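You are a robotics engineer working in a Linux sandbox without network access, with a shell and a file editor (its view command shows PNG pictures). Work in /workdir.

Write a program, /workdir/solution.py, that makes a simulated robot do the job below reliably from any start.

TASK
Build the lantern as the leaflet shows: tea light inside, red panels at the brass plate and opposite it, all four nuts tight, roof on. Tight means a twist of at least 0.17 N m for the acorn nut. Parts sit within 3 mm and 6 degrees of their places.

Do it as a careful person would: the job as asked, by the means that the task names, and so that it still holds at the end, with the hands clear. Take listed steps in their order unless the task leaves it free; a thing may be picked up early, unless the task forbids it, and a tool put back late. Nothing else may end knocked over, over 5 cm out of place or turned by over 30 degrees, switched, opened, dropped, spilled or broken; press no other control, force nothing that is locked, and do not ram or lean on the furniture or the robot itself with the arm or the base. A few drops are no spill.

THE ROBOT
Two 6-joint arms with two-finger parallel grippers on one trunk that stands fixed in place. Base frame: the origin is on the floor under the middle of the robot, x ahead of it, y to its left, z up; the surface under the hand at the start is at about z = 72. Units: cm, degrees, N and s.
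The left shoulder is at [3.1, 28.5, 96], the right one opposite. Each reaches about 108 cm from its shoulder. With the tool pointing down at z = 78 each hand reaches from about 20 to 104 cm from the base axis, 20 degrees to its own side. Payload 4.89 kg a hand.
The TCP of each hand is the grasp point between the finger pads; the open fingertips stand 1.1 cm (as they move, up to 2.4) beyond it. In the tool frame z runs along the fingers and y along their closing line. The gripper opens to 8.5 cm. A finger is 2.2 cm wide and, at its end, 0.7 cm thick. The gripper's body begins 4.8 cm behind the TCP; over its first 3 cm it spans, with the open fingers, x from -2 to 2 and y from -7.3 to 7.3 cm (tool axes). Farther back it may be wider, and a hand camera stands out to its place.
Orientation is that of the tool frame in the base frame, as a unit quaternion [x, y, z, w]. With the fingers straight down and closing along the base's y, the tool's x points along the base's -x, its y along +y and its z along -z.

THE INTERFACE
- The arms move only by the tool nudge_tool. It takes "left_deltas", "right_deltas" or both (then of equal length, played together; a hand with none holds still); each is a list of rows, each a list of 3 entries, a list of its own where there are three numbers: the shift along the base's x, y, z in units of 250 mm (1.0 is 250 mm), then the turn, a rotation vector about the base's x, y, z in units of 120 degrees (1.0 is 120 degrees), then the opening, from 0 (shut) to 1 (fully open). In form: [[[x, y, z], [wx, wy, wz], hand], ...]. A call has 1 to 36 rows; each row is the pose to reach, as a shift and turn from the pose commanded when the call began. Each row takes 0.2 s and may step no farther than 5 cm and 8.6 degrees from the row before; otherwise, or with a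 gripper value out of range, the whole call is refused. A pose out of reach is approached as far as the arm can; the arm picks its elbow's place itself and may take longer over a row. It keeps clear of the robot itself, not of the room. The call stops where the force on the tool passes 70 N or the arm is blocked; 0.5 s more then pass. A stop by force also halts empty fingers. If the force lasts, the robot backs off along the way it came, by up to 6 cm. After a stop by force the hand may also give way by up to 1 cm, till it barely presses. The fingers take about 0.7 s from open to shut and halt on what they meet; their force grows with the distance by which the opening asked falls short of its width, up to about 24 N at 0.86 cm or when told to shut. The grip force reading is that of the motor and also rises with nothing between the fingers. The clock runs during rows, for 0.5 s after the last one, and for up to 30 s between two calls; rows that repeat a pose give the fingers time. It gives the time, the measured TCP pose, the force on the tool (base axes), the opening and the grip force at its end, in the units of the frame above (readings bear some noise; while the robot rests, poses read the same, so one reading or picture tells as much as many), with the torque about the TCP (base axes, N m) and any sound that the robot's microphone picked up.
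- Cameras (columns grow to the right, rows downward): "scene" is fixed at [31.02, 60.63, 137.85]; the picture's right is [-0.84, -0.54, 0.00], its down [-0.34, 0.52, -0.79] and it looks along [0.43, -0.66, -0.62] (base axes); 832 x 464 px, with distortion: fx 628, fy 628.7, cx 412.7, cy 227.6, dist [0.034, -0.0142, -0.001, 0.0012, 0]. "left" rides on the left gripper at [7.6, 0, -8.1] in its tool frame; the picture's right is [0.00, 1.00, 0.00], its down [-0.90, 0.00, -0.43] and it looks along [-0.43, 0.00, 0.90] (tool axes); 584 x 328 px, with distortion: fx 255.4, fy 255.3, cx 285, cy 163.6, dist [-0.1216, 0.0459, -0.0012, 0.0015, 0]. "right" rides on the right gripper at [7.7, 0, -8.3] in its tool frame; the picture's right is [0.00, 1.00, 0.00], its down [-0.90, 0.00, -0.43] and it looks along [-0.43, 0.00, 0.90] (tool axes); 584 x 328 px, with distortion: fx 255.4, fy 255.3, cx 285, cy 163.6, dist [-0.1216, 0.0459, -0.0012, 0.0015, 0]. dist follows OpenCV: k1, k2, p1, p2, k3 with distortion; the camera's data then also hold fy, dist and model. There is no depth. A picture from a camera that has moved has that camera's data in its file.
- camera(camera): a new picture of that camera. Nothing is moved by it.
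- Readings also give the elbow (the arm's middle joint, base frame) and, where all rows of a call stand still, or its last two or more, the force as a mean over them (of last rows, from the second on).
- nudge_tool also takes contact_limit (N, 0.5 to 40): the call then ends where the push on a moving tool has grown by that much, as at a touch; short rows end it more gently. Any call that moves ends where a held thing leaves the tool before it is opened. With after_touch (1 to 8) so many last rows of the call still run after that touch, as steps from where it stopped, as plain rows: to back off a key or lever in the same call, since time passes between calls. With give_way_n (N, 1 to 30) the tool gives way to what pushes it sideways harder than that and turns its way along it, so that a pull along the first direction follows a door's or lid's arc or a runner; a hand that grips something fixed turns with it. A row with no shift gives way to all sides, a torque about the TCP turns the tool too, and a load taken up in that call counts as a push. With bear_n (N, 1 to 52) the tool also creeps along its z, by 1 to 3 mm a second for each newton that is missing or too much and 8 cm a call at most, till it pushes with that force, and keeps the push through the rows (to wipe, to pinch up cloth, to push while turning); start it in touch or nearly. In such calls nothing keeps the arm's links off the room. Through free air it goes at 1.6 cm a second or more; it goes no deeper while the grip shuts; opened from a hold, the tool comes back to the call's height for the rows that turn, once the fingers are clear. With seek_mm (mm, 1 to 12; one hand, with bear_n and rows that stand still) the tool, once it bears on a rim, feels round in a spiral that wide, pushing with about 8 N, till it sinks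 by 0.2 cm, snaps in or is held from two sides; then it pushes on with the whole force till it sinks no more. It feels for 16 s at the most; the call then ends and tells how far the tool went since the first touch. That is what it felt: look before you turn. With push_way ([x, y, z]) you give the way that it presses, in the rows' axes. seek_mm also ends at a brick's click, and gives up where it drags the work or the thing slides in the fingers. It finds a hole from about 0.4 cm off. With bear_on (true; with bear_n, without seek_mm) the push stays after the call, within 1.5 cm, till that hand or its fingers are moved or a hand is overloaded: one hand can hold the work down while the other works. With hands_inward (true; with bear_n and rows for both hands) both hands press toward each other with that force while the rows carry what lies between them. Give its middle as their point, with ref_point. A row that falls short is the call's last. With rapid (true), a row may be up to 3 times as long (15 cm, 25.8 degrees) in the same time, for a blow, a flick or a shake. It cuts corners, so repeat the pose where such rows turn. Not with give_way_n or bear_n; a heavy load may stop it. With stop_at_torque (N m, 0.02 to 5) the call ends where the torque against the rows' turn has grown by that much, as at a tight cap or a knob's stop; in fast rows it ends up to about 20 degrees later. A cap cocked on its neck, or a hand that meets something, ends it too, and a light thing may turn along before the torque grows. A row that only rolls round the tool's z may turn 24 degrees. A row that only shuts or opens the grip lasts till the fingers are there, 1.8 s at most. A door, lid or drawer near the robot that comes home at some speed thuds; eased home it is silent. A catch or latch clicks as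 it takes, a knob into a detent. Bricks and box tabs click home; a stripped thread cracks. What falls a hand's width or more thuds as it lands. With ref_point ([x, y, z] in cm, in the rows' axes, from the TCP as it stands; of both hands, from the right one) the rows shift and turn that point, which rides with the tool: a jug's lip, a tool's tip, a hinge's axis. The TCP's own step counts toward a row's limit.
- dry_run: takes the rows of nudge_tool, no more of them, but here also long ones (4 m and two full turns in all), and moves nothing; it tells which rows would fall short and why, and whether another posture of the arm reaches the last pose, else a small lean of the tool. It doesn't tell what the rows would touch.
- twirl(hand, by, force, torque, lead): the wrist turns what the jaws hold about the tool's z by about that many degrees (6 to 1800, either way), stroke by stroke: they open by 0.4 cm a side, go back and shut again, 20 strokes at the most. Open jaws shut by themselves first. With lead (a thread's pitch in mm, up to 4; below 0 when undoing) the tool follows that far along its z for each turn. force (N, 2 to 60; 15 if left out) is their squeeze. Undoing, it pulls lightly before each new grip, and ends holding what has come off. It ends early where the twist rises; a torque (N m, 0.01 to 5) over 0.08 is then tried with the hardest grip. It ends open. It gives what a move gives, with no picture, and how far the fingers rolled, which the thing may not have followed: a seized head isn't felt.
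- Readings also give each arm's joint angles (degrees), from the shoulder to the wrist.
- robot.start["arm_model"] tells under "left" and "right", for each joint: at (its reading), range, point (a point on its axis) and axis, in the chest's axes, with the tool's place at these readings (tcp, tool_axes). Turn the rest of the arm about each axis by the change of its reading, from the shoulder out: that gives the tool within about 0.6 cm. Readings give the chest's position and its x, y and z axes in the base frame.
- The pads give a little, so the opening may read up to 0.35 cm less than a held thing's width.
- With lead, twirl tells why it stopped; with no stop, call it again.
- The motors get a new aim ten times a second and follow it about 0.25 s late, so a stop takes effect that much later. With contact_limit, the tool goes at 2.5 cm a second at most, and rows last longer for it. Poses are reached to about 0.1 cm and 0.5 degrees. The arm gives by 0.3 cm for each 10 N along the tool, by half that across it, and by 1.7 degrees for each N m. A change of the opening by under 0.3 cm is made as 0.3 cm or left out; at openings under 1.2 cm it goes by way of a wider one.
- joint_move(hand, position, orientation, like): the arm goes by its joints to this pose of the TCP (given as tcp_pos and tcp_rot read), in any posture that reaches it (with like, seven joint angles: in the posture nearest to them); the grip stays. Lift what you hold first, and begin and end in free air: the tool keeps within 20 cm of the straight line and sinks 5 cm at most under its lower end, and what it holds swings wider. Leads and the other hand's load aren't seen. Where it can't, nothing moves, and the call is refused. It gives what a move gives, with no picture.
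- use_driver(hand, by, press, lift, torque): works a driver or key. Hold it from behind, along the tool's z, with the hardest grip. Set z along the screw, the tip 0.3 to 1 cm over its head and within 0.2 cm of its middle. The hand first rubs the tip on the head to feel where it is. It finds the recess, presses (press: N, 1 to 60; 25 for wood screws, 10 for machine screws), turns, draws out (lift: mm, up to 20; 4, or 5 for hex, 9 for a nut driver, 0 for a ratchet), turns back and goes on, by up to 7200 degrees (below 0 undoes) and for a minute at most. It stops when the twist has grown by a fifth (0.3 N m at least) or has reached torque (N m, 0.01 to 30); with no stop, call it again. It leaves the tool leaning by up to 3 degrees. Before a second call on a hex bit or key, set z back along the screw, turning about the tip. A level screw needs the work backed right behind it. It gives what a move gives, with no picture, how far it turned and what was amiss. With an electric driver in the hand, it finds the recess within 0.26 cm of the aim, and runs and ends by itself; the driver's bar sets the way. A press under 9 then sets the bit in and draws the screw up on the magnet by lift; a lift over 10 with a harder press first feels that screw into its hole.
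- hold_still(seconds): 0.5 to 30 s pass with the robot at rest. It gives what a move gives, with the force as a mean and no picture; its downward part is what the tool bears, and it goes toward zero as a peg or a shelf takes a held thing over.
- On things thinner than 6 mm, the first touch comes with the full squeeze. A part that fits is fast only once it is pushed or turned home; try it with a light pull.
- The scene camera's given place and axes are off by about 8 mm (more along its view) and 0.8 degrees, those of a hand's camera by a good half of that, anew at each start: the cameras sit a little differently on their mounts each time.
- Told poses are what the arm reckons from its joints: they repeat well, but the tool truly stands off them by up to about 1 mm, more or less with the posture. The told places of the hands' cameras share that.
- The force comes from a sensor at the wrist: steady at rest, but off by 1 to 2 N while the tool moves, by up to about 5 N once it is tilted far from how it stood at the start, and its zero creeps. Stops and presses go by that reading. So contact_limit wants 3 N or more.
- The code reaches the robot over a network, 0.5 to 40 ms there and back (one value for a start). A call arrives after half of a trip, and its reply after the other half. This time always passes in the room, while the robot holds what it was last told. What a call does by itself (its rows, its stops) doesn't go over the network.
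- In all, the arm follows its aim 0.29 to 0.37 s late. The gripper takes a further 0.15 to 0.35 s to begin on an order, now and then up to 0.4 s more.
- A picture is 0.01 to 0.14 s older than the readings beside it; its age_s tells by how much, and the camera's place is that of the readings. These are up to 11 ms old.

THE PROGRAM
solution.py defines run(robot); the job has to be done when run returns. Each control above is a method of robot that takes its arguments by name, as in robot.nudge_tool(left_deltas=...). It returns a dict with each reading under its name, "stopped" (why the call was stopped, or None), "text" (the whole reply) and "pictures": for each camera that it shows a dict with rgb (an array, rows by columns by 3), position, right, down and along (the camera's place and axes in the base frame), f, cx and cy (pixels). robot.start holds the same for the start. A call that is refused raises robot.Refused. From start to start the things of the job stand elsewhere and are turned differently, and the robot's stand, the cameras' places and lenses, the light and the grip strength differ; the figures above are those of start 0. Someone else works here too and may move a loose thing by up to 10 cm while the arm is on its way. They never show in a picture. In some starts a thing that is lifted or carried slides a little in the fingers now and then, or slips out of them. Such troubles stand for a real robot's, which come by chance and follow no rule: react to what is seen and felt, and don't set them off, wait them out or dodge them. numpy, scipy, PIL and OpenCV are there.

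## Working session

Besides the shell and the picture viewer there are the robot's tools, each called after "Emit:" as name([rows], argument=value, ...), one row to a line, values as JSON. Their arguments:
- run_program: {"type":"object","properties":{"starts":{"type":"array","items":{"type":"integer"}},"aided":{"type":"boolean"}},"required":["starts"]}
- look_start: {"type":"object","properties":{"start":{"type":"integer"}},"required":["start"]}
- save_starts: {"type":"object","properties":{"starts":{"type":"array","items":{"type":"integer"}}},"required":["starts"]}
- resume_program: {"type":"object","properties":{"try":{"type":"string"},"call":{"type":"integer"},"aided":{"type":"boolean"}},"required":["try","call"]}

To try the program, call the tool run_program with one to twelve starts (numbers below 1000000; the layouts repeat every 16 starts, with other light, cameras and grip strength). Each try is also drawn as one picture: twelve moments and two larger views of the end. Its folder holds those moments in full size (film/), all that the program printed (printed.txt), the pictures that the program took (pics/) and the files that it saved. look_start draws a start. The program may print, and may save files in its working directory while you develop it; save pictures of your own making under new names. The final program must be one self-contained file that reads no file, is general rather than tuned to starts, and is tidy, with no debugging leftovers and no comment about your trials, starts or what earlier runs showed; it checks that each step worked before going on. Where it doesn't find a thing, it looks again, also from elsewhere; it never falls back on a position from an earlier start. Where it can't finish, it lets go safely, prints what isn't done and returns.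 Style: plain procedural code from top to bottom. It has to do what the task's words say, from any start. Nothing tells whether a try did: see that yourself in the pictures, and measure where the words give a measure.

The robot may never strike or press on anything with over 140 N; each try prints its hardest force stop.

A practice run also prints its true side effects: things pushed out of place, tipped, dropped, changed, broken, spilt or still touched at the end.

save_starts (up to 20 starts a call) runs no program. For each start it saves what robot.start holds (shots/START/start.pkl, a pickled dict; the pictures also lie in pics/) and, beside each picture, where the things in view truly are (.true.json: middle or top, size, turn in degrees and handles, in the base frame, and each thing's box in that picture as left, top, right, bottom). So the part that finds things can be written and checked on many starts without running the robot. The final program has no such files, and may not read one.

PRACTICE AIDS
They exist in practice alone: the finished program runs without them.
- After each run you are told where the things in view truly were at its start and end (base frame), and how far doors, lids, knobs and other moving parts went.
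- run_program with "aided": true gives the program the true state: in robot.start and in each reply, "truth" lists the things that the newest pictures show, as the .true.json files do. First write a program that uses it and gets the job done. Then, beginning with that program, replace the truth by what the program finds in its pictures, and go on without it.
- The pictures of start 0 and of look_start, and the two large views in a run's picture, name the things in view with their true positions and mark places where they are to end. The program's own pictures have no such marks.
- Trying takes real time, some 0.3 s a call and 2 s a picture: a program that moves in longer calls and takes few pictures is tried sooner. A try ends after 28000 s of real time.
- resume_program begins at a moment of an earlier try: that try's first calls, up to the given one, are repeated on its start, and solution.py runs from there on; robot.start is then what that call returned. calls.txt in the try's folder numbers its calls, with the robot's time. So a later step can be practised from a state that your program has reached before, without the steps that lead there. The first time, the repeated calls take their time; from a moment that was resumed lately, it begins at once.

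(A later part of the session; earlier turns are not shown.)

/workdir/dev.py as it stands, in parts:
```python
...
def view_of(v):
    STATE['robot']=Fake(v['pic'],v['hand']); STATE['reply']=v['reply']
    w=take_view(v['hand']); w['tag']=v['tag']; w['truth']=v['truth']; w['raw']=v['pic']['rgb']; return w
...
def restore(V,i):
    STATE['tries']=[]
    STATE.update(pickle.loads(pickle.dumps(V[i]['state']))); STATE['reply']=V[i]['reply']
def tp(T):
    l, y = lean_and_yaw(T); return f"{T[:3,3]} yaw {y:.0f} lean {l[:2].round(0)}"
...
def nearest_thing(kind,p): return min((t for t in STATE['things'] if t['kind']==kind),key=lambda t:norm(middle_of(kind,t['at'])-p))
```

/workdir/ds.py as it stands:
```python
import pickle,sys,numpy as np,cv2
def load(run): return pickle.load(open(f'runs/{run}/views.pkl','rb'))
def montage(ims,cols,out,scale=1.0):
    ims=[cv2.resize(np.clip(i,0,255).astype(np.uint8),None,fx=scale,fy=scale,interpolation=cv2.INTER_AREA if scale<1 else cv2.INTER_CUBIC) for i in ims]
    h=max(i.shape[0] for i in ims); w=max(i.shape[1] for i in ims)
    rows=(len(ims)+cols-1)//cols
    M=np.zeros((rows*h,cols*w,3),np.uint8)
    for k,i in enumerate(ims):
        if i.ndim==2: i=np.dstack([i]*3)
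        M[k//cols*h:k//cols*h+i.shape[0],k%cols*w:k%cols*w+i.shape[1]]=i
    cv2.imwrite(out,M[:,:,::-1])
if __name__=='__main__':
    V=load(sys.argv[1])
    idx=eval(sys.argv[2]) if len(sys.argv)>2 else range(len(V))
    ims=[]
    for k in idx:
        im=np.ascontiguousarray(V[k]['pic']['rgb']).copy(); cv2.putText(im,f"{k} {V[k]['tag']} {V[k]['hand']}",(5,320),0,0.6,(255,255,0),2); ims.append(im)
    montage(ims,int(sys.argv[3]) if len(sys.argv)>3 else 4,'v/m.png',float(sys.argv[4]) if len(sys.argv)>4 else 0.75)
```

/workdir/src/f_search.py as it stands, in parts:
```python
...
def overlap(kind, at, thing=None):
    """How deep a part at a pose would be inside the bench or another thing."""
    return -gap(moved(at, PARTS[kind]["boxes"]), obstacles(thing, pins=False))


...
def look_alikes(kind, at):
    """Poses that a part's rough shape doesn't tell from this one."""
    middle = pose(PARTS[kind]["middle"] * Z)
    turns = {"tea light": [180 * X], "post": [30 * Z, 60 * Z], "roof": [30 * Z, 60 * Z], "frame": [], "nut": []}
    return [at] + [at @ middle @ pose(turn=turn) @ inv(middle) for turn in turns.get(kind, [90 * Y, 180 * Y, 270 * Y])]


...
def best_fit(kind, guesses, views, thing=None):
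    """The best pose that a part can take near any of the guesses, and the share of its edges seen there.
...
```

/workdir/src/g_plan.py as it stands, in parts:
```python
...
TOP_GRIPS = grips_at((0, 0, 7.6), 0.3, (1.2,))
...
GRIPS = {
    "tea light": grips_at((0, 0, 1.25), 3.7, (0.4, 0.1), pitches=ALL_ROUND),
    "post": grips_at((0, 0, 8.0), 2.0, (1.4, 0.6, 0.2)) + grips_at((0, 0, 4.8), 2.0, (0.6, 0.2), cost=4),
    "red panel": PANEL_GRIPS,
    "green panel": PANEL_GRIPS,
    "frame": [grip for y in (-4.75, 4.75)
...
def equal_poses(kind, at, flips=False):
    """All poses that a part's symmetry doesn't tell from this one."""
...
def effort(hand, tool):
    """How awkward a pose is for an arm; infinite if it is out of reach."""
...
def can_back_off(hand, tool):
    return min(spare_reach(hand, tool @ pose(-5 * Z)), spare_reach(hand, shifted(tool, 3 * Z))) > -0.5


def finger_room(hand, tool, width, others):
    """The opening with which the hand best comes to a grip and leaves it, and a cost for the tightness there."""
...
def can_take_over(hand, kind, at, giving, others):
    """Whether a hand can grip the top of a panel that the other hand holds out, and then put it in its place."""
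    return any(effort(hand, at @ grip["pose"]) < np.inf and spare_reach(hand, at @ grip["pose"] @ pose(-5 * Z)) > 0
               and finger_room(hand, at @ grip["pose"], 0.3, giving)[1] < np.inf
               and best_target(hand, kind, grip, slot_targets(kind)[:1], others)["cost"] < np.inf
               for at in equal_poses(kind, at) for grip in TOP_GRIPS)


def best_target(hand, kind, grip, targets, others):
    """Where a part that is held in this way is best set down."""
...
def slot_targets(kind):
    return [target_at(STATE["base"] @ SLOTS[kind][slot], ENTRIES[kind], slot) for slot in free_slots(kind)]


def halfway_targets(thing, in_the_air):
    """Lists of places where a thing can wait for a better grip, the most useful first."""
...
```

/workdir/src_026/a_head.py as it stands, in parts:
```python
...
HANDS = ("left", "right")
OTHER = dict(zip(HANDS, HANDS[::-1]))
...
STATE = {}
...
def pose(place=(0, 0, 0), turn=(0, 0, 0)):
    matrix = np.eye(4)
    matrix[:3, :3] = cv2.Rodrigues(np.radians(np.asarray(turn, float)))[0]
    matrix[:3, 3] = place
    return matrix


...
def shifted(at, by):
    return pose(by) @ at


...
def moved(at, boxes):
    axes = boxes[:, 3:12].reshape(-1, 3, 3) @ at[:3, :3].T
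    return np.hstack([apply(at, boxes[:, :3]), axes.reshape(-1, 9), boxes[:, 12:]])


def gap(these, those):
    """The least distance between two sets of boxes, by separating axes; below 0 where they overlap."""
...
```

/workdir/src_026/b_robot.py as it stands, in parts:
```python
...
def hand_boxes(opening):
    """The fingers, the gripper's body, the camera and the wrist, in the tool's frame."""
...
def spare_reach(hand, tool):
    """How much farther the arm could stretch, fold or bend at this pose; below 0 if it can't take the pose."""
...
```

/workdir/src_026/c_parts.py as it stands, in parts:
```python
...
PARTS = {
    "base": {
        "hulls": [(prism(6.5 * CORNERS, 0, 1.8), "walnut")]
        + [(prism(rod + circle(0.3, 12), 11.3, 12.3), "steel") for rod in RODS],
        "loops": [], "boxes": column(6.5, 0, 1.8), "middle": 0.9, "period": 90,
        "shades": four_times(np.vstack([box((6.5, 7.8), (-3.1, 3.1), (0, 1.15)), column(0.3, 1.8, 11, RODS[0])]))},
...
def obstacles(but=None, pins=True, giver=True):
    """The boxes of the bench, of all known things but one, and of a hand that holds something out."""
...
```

```bash
cd /workdir && cat > t35.py <<'E'
from dev import *
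V=load('029_start121'); i=123; restore(V,i); W=[view_of(V[j]) for j in (i-1,i)]
th=nearest_thing('red panel',np.array([82,4,77])); th['at'],q=best_fit('red panel',look_alikes('red panel',th['at']),W,th)
print(q,(inv(STATE['bench'])@th['at']),overlap('red panel',th['at'],th))
others=obstacles(th); kind='red panel'; n=0
for hand in HANDS:
    for at in equal_poses(kind,th['at'],True):
        for g in GRIPS[kind]:
            T=at@g['pose']
            if effort(hand,T)<np.inf and g['width']<1:
                fr=finger_room(hand,T,g['width'],others)
                if fr[1]<np.inf:
                    r=[best_target(hand,kind,g,t,others)['cost'] for t in [slot_targets(kind)]+list(halfway_targets(th,True))]
                    own=gap(moved(g['pose'], hand_boxes(1.5)), PARTS[kind]['boxes'])
                    n+=1
                    if n<25: print(hand,g['point'],tp(T),can_back_off(hand,T),round(own,2),np.array(r))
print(n)
ims=[cv2.resize(w['raw'],None,fx=1.2,fy=1.2) for w in W]
V=load('029_start119'); ims+=[cv2.resize(np.asarray(V[j]['pic']['rgb']),None,fx=1.2,fy=1.2) for j in (78,79)]
cv2.imwrite('v/a.png',np.vstack([np.hstack(ims[:2]),np.hstack(ims[2:])])[:,:,::-1])
E
python3 t35.py
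```

```text
0.9260579293151038 [[ 0.   -0.68  0.73  3.13]
 [ 0.    0.73  0.68  9.44]
 [-1.    0.    0.    4.16]
 [ 0.    0.    0.    1.  ]] -0.00626109685773546
left [0.  0.  7.6] [84.53  6.16 78.22] yaw 43 lean [ 10. -11.] True 0.45 [inf inf inf inf]
left [0.  0.  7.6] [84.75  6.37 78.26] yaw 43 lean [ 0. -0.] True 0.45 [inf inf inf inf]
left [0.  0.  7.6] [84.98  6.58 78.22] yaw 43 lean [-10.  11.] True 0.45 [inf inf inf inf]
left [-2.9  0.   7.6] [84.25  5.9  81.18] yaw 43 lean [ 21. -22.] True 0.6 [inf inf inf inf]
left [-2.9  0.   7.6] [84.49  6.13 81.32] yaw 43 lean [ 10. -11.] True 0.6 [inf inf inf inf]
left [-2.9  0.   7.6] [84.75  6.37 81.36] yaw 43 lean [ 0. -0.] True 0.6 [inf inf inf inf]
left [-2.9  0.   7.6] [85.02  6.62 81.32] yaw 43 lean [-10.  11.] True 0.6 [inf inf inf inf]
left [2.9 0.  7.6] [84.75  6.37 75.56] yaw 43 lean [ 0. -0.] True -0.87 [inf inf inf inf]
left [-2.9  0.   4.5] [82.23  4.01 81.32] yaw 43 lean [ 10. -11.] True 0.6 [inf inf inf inf]
left [-2.9  0.   4.5] [82.49  4.25 81.36] yaw 43 lean [ 0. -0.] True 0.6 [inf inf inf inf]
left [-2.9  0.   4.5] [82.75  4.5  81.32] yaw 43 lean [-10.  11.] True 0.6 [inf inf inf inf]
left [-2.9  0.   4.5] [83.    4.73 81.18] yaw 43 lean [-21.  22.] False 0.6 [inf inf inf inf]
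left [2.9 0.  4.5] [82.49  4.25 75.56] yaw 43 lean [ 0. -0.] True -0.87 [inf inf inf inf]
left [-2.9  0.   1.4] [80.23  2.13 81.36] yaw 43 lean [ 0. -0.] True 0.6 [inf inf inf inf]
left [-2.9  0.   1.4] [80.49  2.38 81.32] yaw 43 lean [-10.  11.] True 0.6 [inf inf inf inf]
left [-2.9  0.   1.4] [80.74  2.61 81.18] yaw 43 lean [-21.  22.] True 0.6 [inf inf inf inf]
left [0.  0.  1.4] [80.49  2.38 78.42] yaw 43 lean [-10.  11.] True 0.45 [inf inf inf inf]
left [0.  0.  1.4] [80.74  2.61 78.28] yaw 43 lean [-21.  22.] True 0.25 [inf inf inf inf]
right [0.  0.  7.6] [84.53  6.16 78.22] yaw 43 lean [ 10. -11.] True 0.45 [inf inf inf inf]
right [-2.9  0.   7.6] [84.25  5.9  81.18] yaw 43 lean [ 21. -22.] True 0.6 [inf inf inf inf]
right [-2.9  0.   7.6] [84.49  6.13 81.32] yaw 43 lean [ 10. -11.] True 0.6 [inf inf inf inf]
right [-2.9  0.   4.5] [82.23  4.01 81.32] yaw 43 lean [ 10. -11.] True 0.6 [inf inf inf inf]
right [-2.9  0.   4.5] [82.49  4.25 81.36] yaw 43 lean [ 0. -0.] True 0.6 [inf inf inf inf]
right [2.9 0.  4.5] [82.49  4.25 75.56] yaw 43 lean [ 0. -0.] True -0.87 [inf inf inf inf]
25
```

View /workdir/v/a.png

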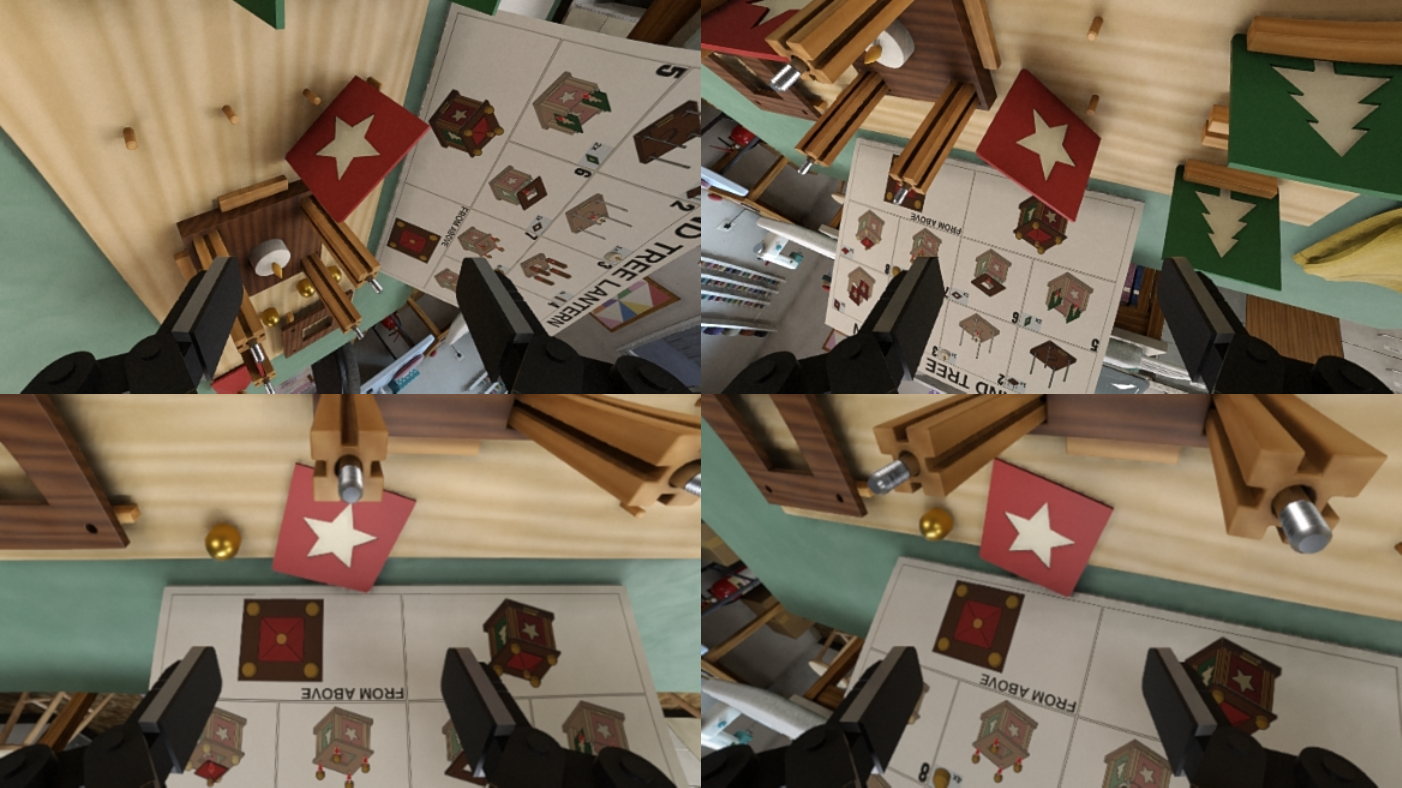

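```bash
cd /workdir && cat > t35.py <<'E'
from dev import *
V=load('029_start121'); i=123; restore(V,i); W=[view_of(V[j]) for j in (i-1,i)]
th=nearest_thing('red panel',np.array([82,4,77])); th['at'],q=best_fit('red panel',look_alikes('red panel',th['at']),W,th)
others=obstacles(th); kind='red panel'
T=list(halfway_targets(th,True))[1]
for hand in HANDS:
  for g in GRIPS[kind]:
    if g['width']<1 and np.allclose(g['point'],(-2.9,0,1.4)) and abs(g['pose'][0,2])>.99 and abs(g['pose'][2,3]-1.4)<.01 and g['pose'][0,2]>0:
        for t in T:
            if t['giver']!=hand: continue
            for at in equal_poses(kind,t['at']):
                tool=at@g['pose']; e=effort(hand,tool)
                print(hand,tp(tool),round(e,1),end=' ')
                if e<np.inf:
                    print(effort(hand,shifted(tool,2.5*Z)),finger_room(hand,tool,.3,others),can_back_off(hand,tool),can_take_over(OTHER[hand],kind,at,moved(tool,hand_boxes(.3)),others))
                    o=OTHER[hand]
                    for a in equal_poses(kind,at):
                        for G in TOP_GRIPS:
                            U=a@G['pose']
                            if effort(o,U)<np.inf: print('     ',tp(U),round(spare_reach(o,U@pose(-5*Z)),1),finger_room(o,U,.3,moved(tool,hand_boxes(.3))),best_target(o,kind,G,slot_targets(kind)[:1],others)['cost'])
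                else: print()
print([ (t['kind'],t['slot']) for t in STATE['things'] if 'panel' in t['kind']])
E
python3 t35.py
```

```text
left [50.79  2.16 82.77] yaw -45 lean [ -0. -90.] inf 
left [59.36  2.16 82.77] yaw -135 lean [ 0. 90.] inf 
left [55.07 -0.87 79.74] yaw 90 lean [135.  -0.] inf 
left [55.07  5.18 85.8 ] yaw -90 lean [-45.   0.] 4.2 4.150778530348077 (2.6999999999999997, 0) True False
      [55.07 -1.39 87.99] yaw -90 lean [-45.   0.] 4.7 (None, inf) inf
      [55.07 -1.64 88.18] yaw -90 lean [-30.   0.] 10.8 (None, inf) inf
      [55.07 -1.92 88.29] yaw -90 lean [-15.   0.] 18.0 (None, inf) inf
      [55.07 -2.23 88.33] yaw -90 lean [-0.  0.] 21.6 (2.6999999999999997, np.float64(0.6847224173589833)) inf
      [55.07 -2.53 88.29] yaw -90 lean [15.  0.] 20.5 (2.6999999999999997, 0) inf
      [55.07 -2.82 88.18] yaw -90 lean [30.  0.] 13.0 (2.6999999999999997, 0) inf
      [55.07 -3.06 87.99] yaw -90 lean [45.  0.] 5.5 (2.6999999999999997, 0) inf
      [55.07 -3.06 87.99] yaw 90 lean [45. -0.] 5.5 (2.6999999999999997, 0) inf
      [55.07 -2.82 88.18] yaw 90 lean [30.  0.] 13.0 (2.6999999999999997, 0) inf
      [55.07 -2.53 88.29] yaw 90 lean [15.  0.] 20.5 (2.6999999999999997, 0) inf
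      [55.07 -2.23 88.33] yaw 90 lean [0. 0.] 23.0 (2.6999999999999997, 0) inf
      [55.07 -1.92 88.29] yaw 90 lean [-15.   0.] 18.0 (2.6999999999999997, 0) inf
      [55.07 -1.64 88.18] yaw 90 lean [-30.   0.] 10.8 (None, inf) inf
      [55.07 -1.39 87.99] yaw 90 lean [-45.   0.] 4.7 (None, inf) inf
left [55.07  2.67 80.39] yaw 90 lean [175.  -0.] inf 
left [55.07  3.41 88.92] yaw -90 lean [-5.  0.] 2.9 2.9060874084696944 (2.6999999999999997, 0) True False
      [55.07 -2.46 86.17] yaw -90 lean [-35.   0.] 9.5 (None, inf) inf
      [55.07 -2.73 86.31] yaw -90 lean [-20.   0.] 16.4 (None, inf) inf
      [55.07 -3.04 86.38] yaw -90 lean [-5.  0.] 20.9 (None, inf) inf
      [55.07 -3.34 86.36] yaw -90 lean [10.  0.] 23.0 (None, inf) inf
      [55.07 -3.64 86.27] yaw -90 lean [25.  0.] 15.5 (None, inf) inf
      [55.07 -3.9  86.1 ] yaw -90 lean [40.  0.] 8.0 (2.6999999999999997, np.float64(0.6847224173590633)) inf
      [55.07 -4.11 85.88] yaw -90 lean [55.  0.] 0.5 (2.6999999999999997, 0) inf
      [55.07 -4.11 85.88] yaw 90 lean [55.  0.] 0.5 (2.6999999999999997, 0) inf
      [55.07 -3.9  86.1 ] yaw 90 lean [40.  0.] 8.0 (2.6999999999999997, 0) inf
      [55.07 -3.64 86.27] yaw 90 lean [25.  0.] 15.5 (2.6999999999999997, 0) inf
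      [55.07 -3.34 86.36] yaw 90 lean [10.  0.] 23.0 (None, inf) inf
      [55.07 -3.04 86.38] yaw 90 lean [-5.  0.] 23.0 (None, inf) inf
      [55.07 -2.73 86.31] yaw 90 lean [-20.   0.] 16.4 (None, inf) inf
      [55.07 -2.46 86.17] yaw 90 lean [-35.   0.] 9.5 (None, inf) inf
right [50.79 -2.16 82.77] yaw 45 lean [  0. -90.] inf 
right [59.36 -2.16 82.77] yaw 135 lean [ 0. 90.] inf 
right [55.07 -5.18 85.8 ] yaw 90 lean [45. -0.] 4.2 4.150778530348077 (2.6999999999999997, 0) True False
      [55.07  1.39 87.99] yaw 90 lean [45. -0.] 4.7 (None, inf) inf
      [55.07  1.64 88.18] yaw 90 lean [30. -0.] 10.8 (None, inf) inf
      [55.07  1.92 88.29] yaw 90 lean [15. -0.] 18.0 (None, inf) inf
      [55.07  2.23 88.33] yaw 90 lean [ 0. -0.] 21.6 (2.6999999999999997, np.float64(0.6847224173589833)) inf
      [55.07  2.53 88.29] yaw 90 lean [-15.  -0.] 20.5 (2.6999999999999997, 0) inf
      [55.07  2.82 88.18] yaw 90 lean [-30.  -0.] 13.0 (2.6999999999999997, 0) inf
      [55.07  3.06 87.99] yaw 90 lean [-45.  -0.] 5.5 (2.6999999999999997, 0) inf
      [55.07  3.06 87.99] yaw -90 lean [-45.   0.] 5.5 (2.6999999999999997, 0) inf
      [55.07  2.82 88.18] yaw -90 lean [-30.  -0.] 13.0 (2.6999999999999997, 0) inf
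      [55.07  2.53 88.29] yaw -90 lean [-15.  -0.] 20.5 (2.6999999999999997, 0) inf
      [55.07  2.23 88.33] yaw -90 lean [-0. -0.] 23.0 (2.6999999999999997, 0) inf
      [55.07  1.92 88.29] yaw -90 lean [15. -0.] 18.0 (2.6999999999999997, 0) inf
      [55.07  1.64 88.18] yaw -90 lean [30. -0.] 10.8 (None, inf) inf
      [55.07  1.39 87.99] yaw -90 lean [45. -0.] 4.7 (None, inf) inf
right [55.07  0.87 79.74] yaw -90 lean [-135.    0.] inf 
right [55.07 -3.41 88.92] yaw 90 lean [ 5. -0.] 2.9 2.9060874084696944 (2.6999999999999997, 0) True False
      [55.07  2.46 86.17] yaw 90 lean [35. -0.] 9.5 (None, inf) inf
      [55.07  2.73 86.31] yaw 90 lean [20. -0.] 16.4 (None, inf) inf
      [55.07  3.04 86.38] yaw 90 lean [ 5. -0.] 20.9 (None, inf) inf
      [55.07  3.34 86.36] yaw 90 lean [-10.  -0.] 23.0 (None, inf) inf
      [55.07  3.64 86.27] yaw 90 lean [-25.  -0.] 15.5 (None, inf) inf
      [55.07  3.9  86.1 ] yaw 90 lean [-40.  -0.] 8.0 (2.6999999999999997, np.float64(0.6847224173590633)) inf
      [55.07  4.11 85.88] yaw 90 lean [-55.  -0.] 0.5 (2.6999999999999997, 0) inf
      [55.07  4.11 85.88] yaw -90 lean [-55.  -0.] 0.5 (2.6999999999999997, 0) inf
      [55.07  3.9  86.1 ] yaw -90 lean [-40.  -0.] 8.0 (2.6999999999999997, 0) inf
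      [55.07  3.64 86.27] yaw -90 lean [-25.  -0.] 15.5 (2.6999999999999997, 0) inf
      [55.07  3.34 86.36] yaw -90 lean [-10.  -0.] 23.0 (None, inf) inf
      [55.07  3.04 86.38] yaw -90 lean [ 5. -0.] 23.0 (None, inf) inf
      [55.07  2.73 86.31] yaw -90 lean [20. -0.] 16.4 (None, inf) inf
      [55.07  2.46 86.17] yaw -90 lean [35. -0.] 9.5 (None, inf) inf
right [55.07 -2.67 80.39] yaw -90 lean [-175.    0.] inf 
[('red panel', None), ('red panel', None), ('green panel', None), ('green panel', None)]
```

```bash
cd /workdir && ls && wc -l src/*.py
```

```text
an9.py
build.sh
cal.pkl
colours.pkl
d1.py
dev.py
ds.py
e.py
e1.py
e10.py
e11.py
e12.py
e2.py
e3.py
e30.py
e31.py
e32.py
e33.py
e4.py
e5.py
e6.py
e7.py
e8.py
e9.py
ed.py
extra.py
final_026.py
lay.pkl
lg.sh
mc1.txt
mc2.txt
mc3.txt
mcl.py
mk.py
mk.sh
mont.py
nut104.pkl
o1.txt
o2.txt
pics
rp.py
runs
s1.py
s2.py
s3.py
shots
solution.py
src
src_022
src_024
src_026
st100.pkl
st103.pkl
st104.pkl
start0
t1.py
t10.py
t11.py
t11b.py
t12.py
t13.py
t14.py
t15.py
t16.py
t17.py
t18.py
t19.py
t2.py
t20.py
t21.py
t22.py
t23.py
t24.py
t25.py
t26.py
t27.py
t28.py
t29.py
t3.py
t30.py
t31.py
t32.py
t33.py
t34.py
t35.py
t4.py
t5.py
t6.py
t7.py
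t8.py
t9.py
tab.py
v
vis0.py
x24.py
xlib.py
  107 src/a_head.py
  124 src/b_robot.py
  140 src/c_parts.py
   64 src/d_camera.py
   85 src/e_fit.py
  145 src/f_search.py
  324 src/g_plan.py
  166 src/h_look.py
  425 src/i_job.py
  129 src/z_dev.py
 1709 total
```

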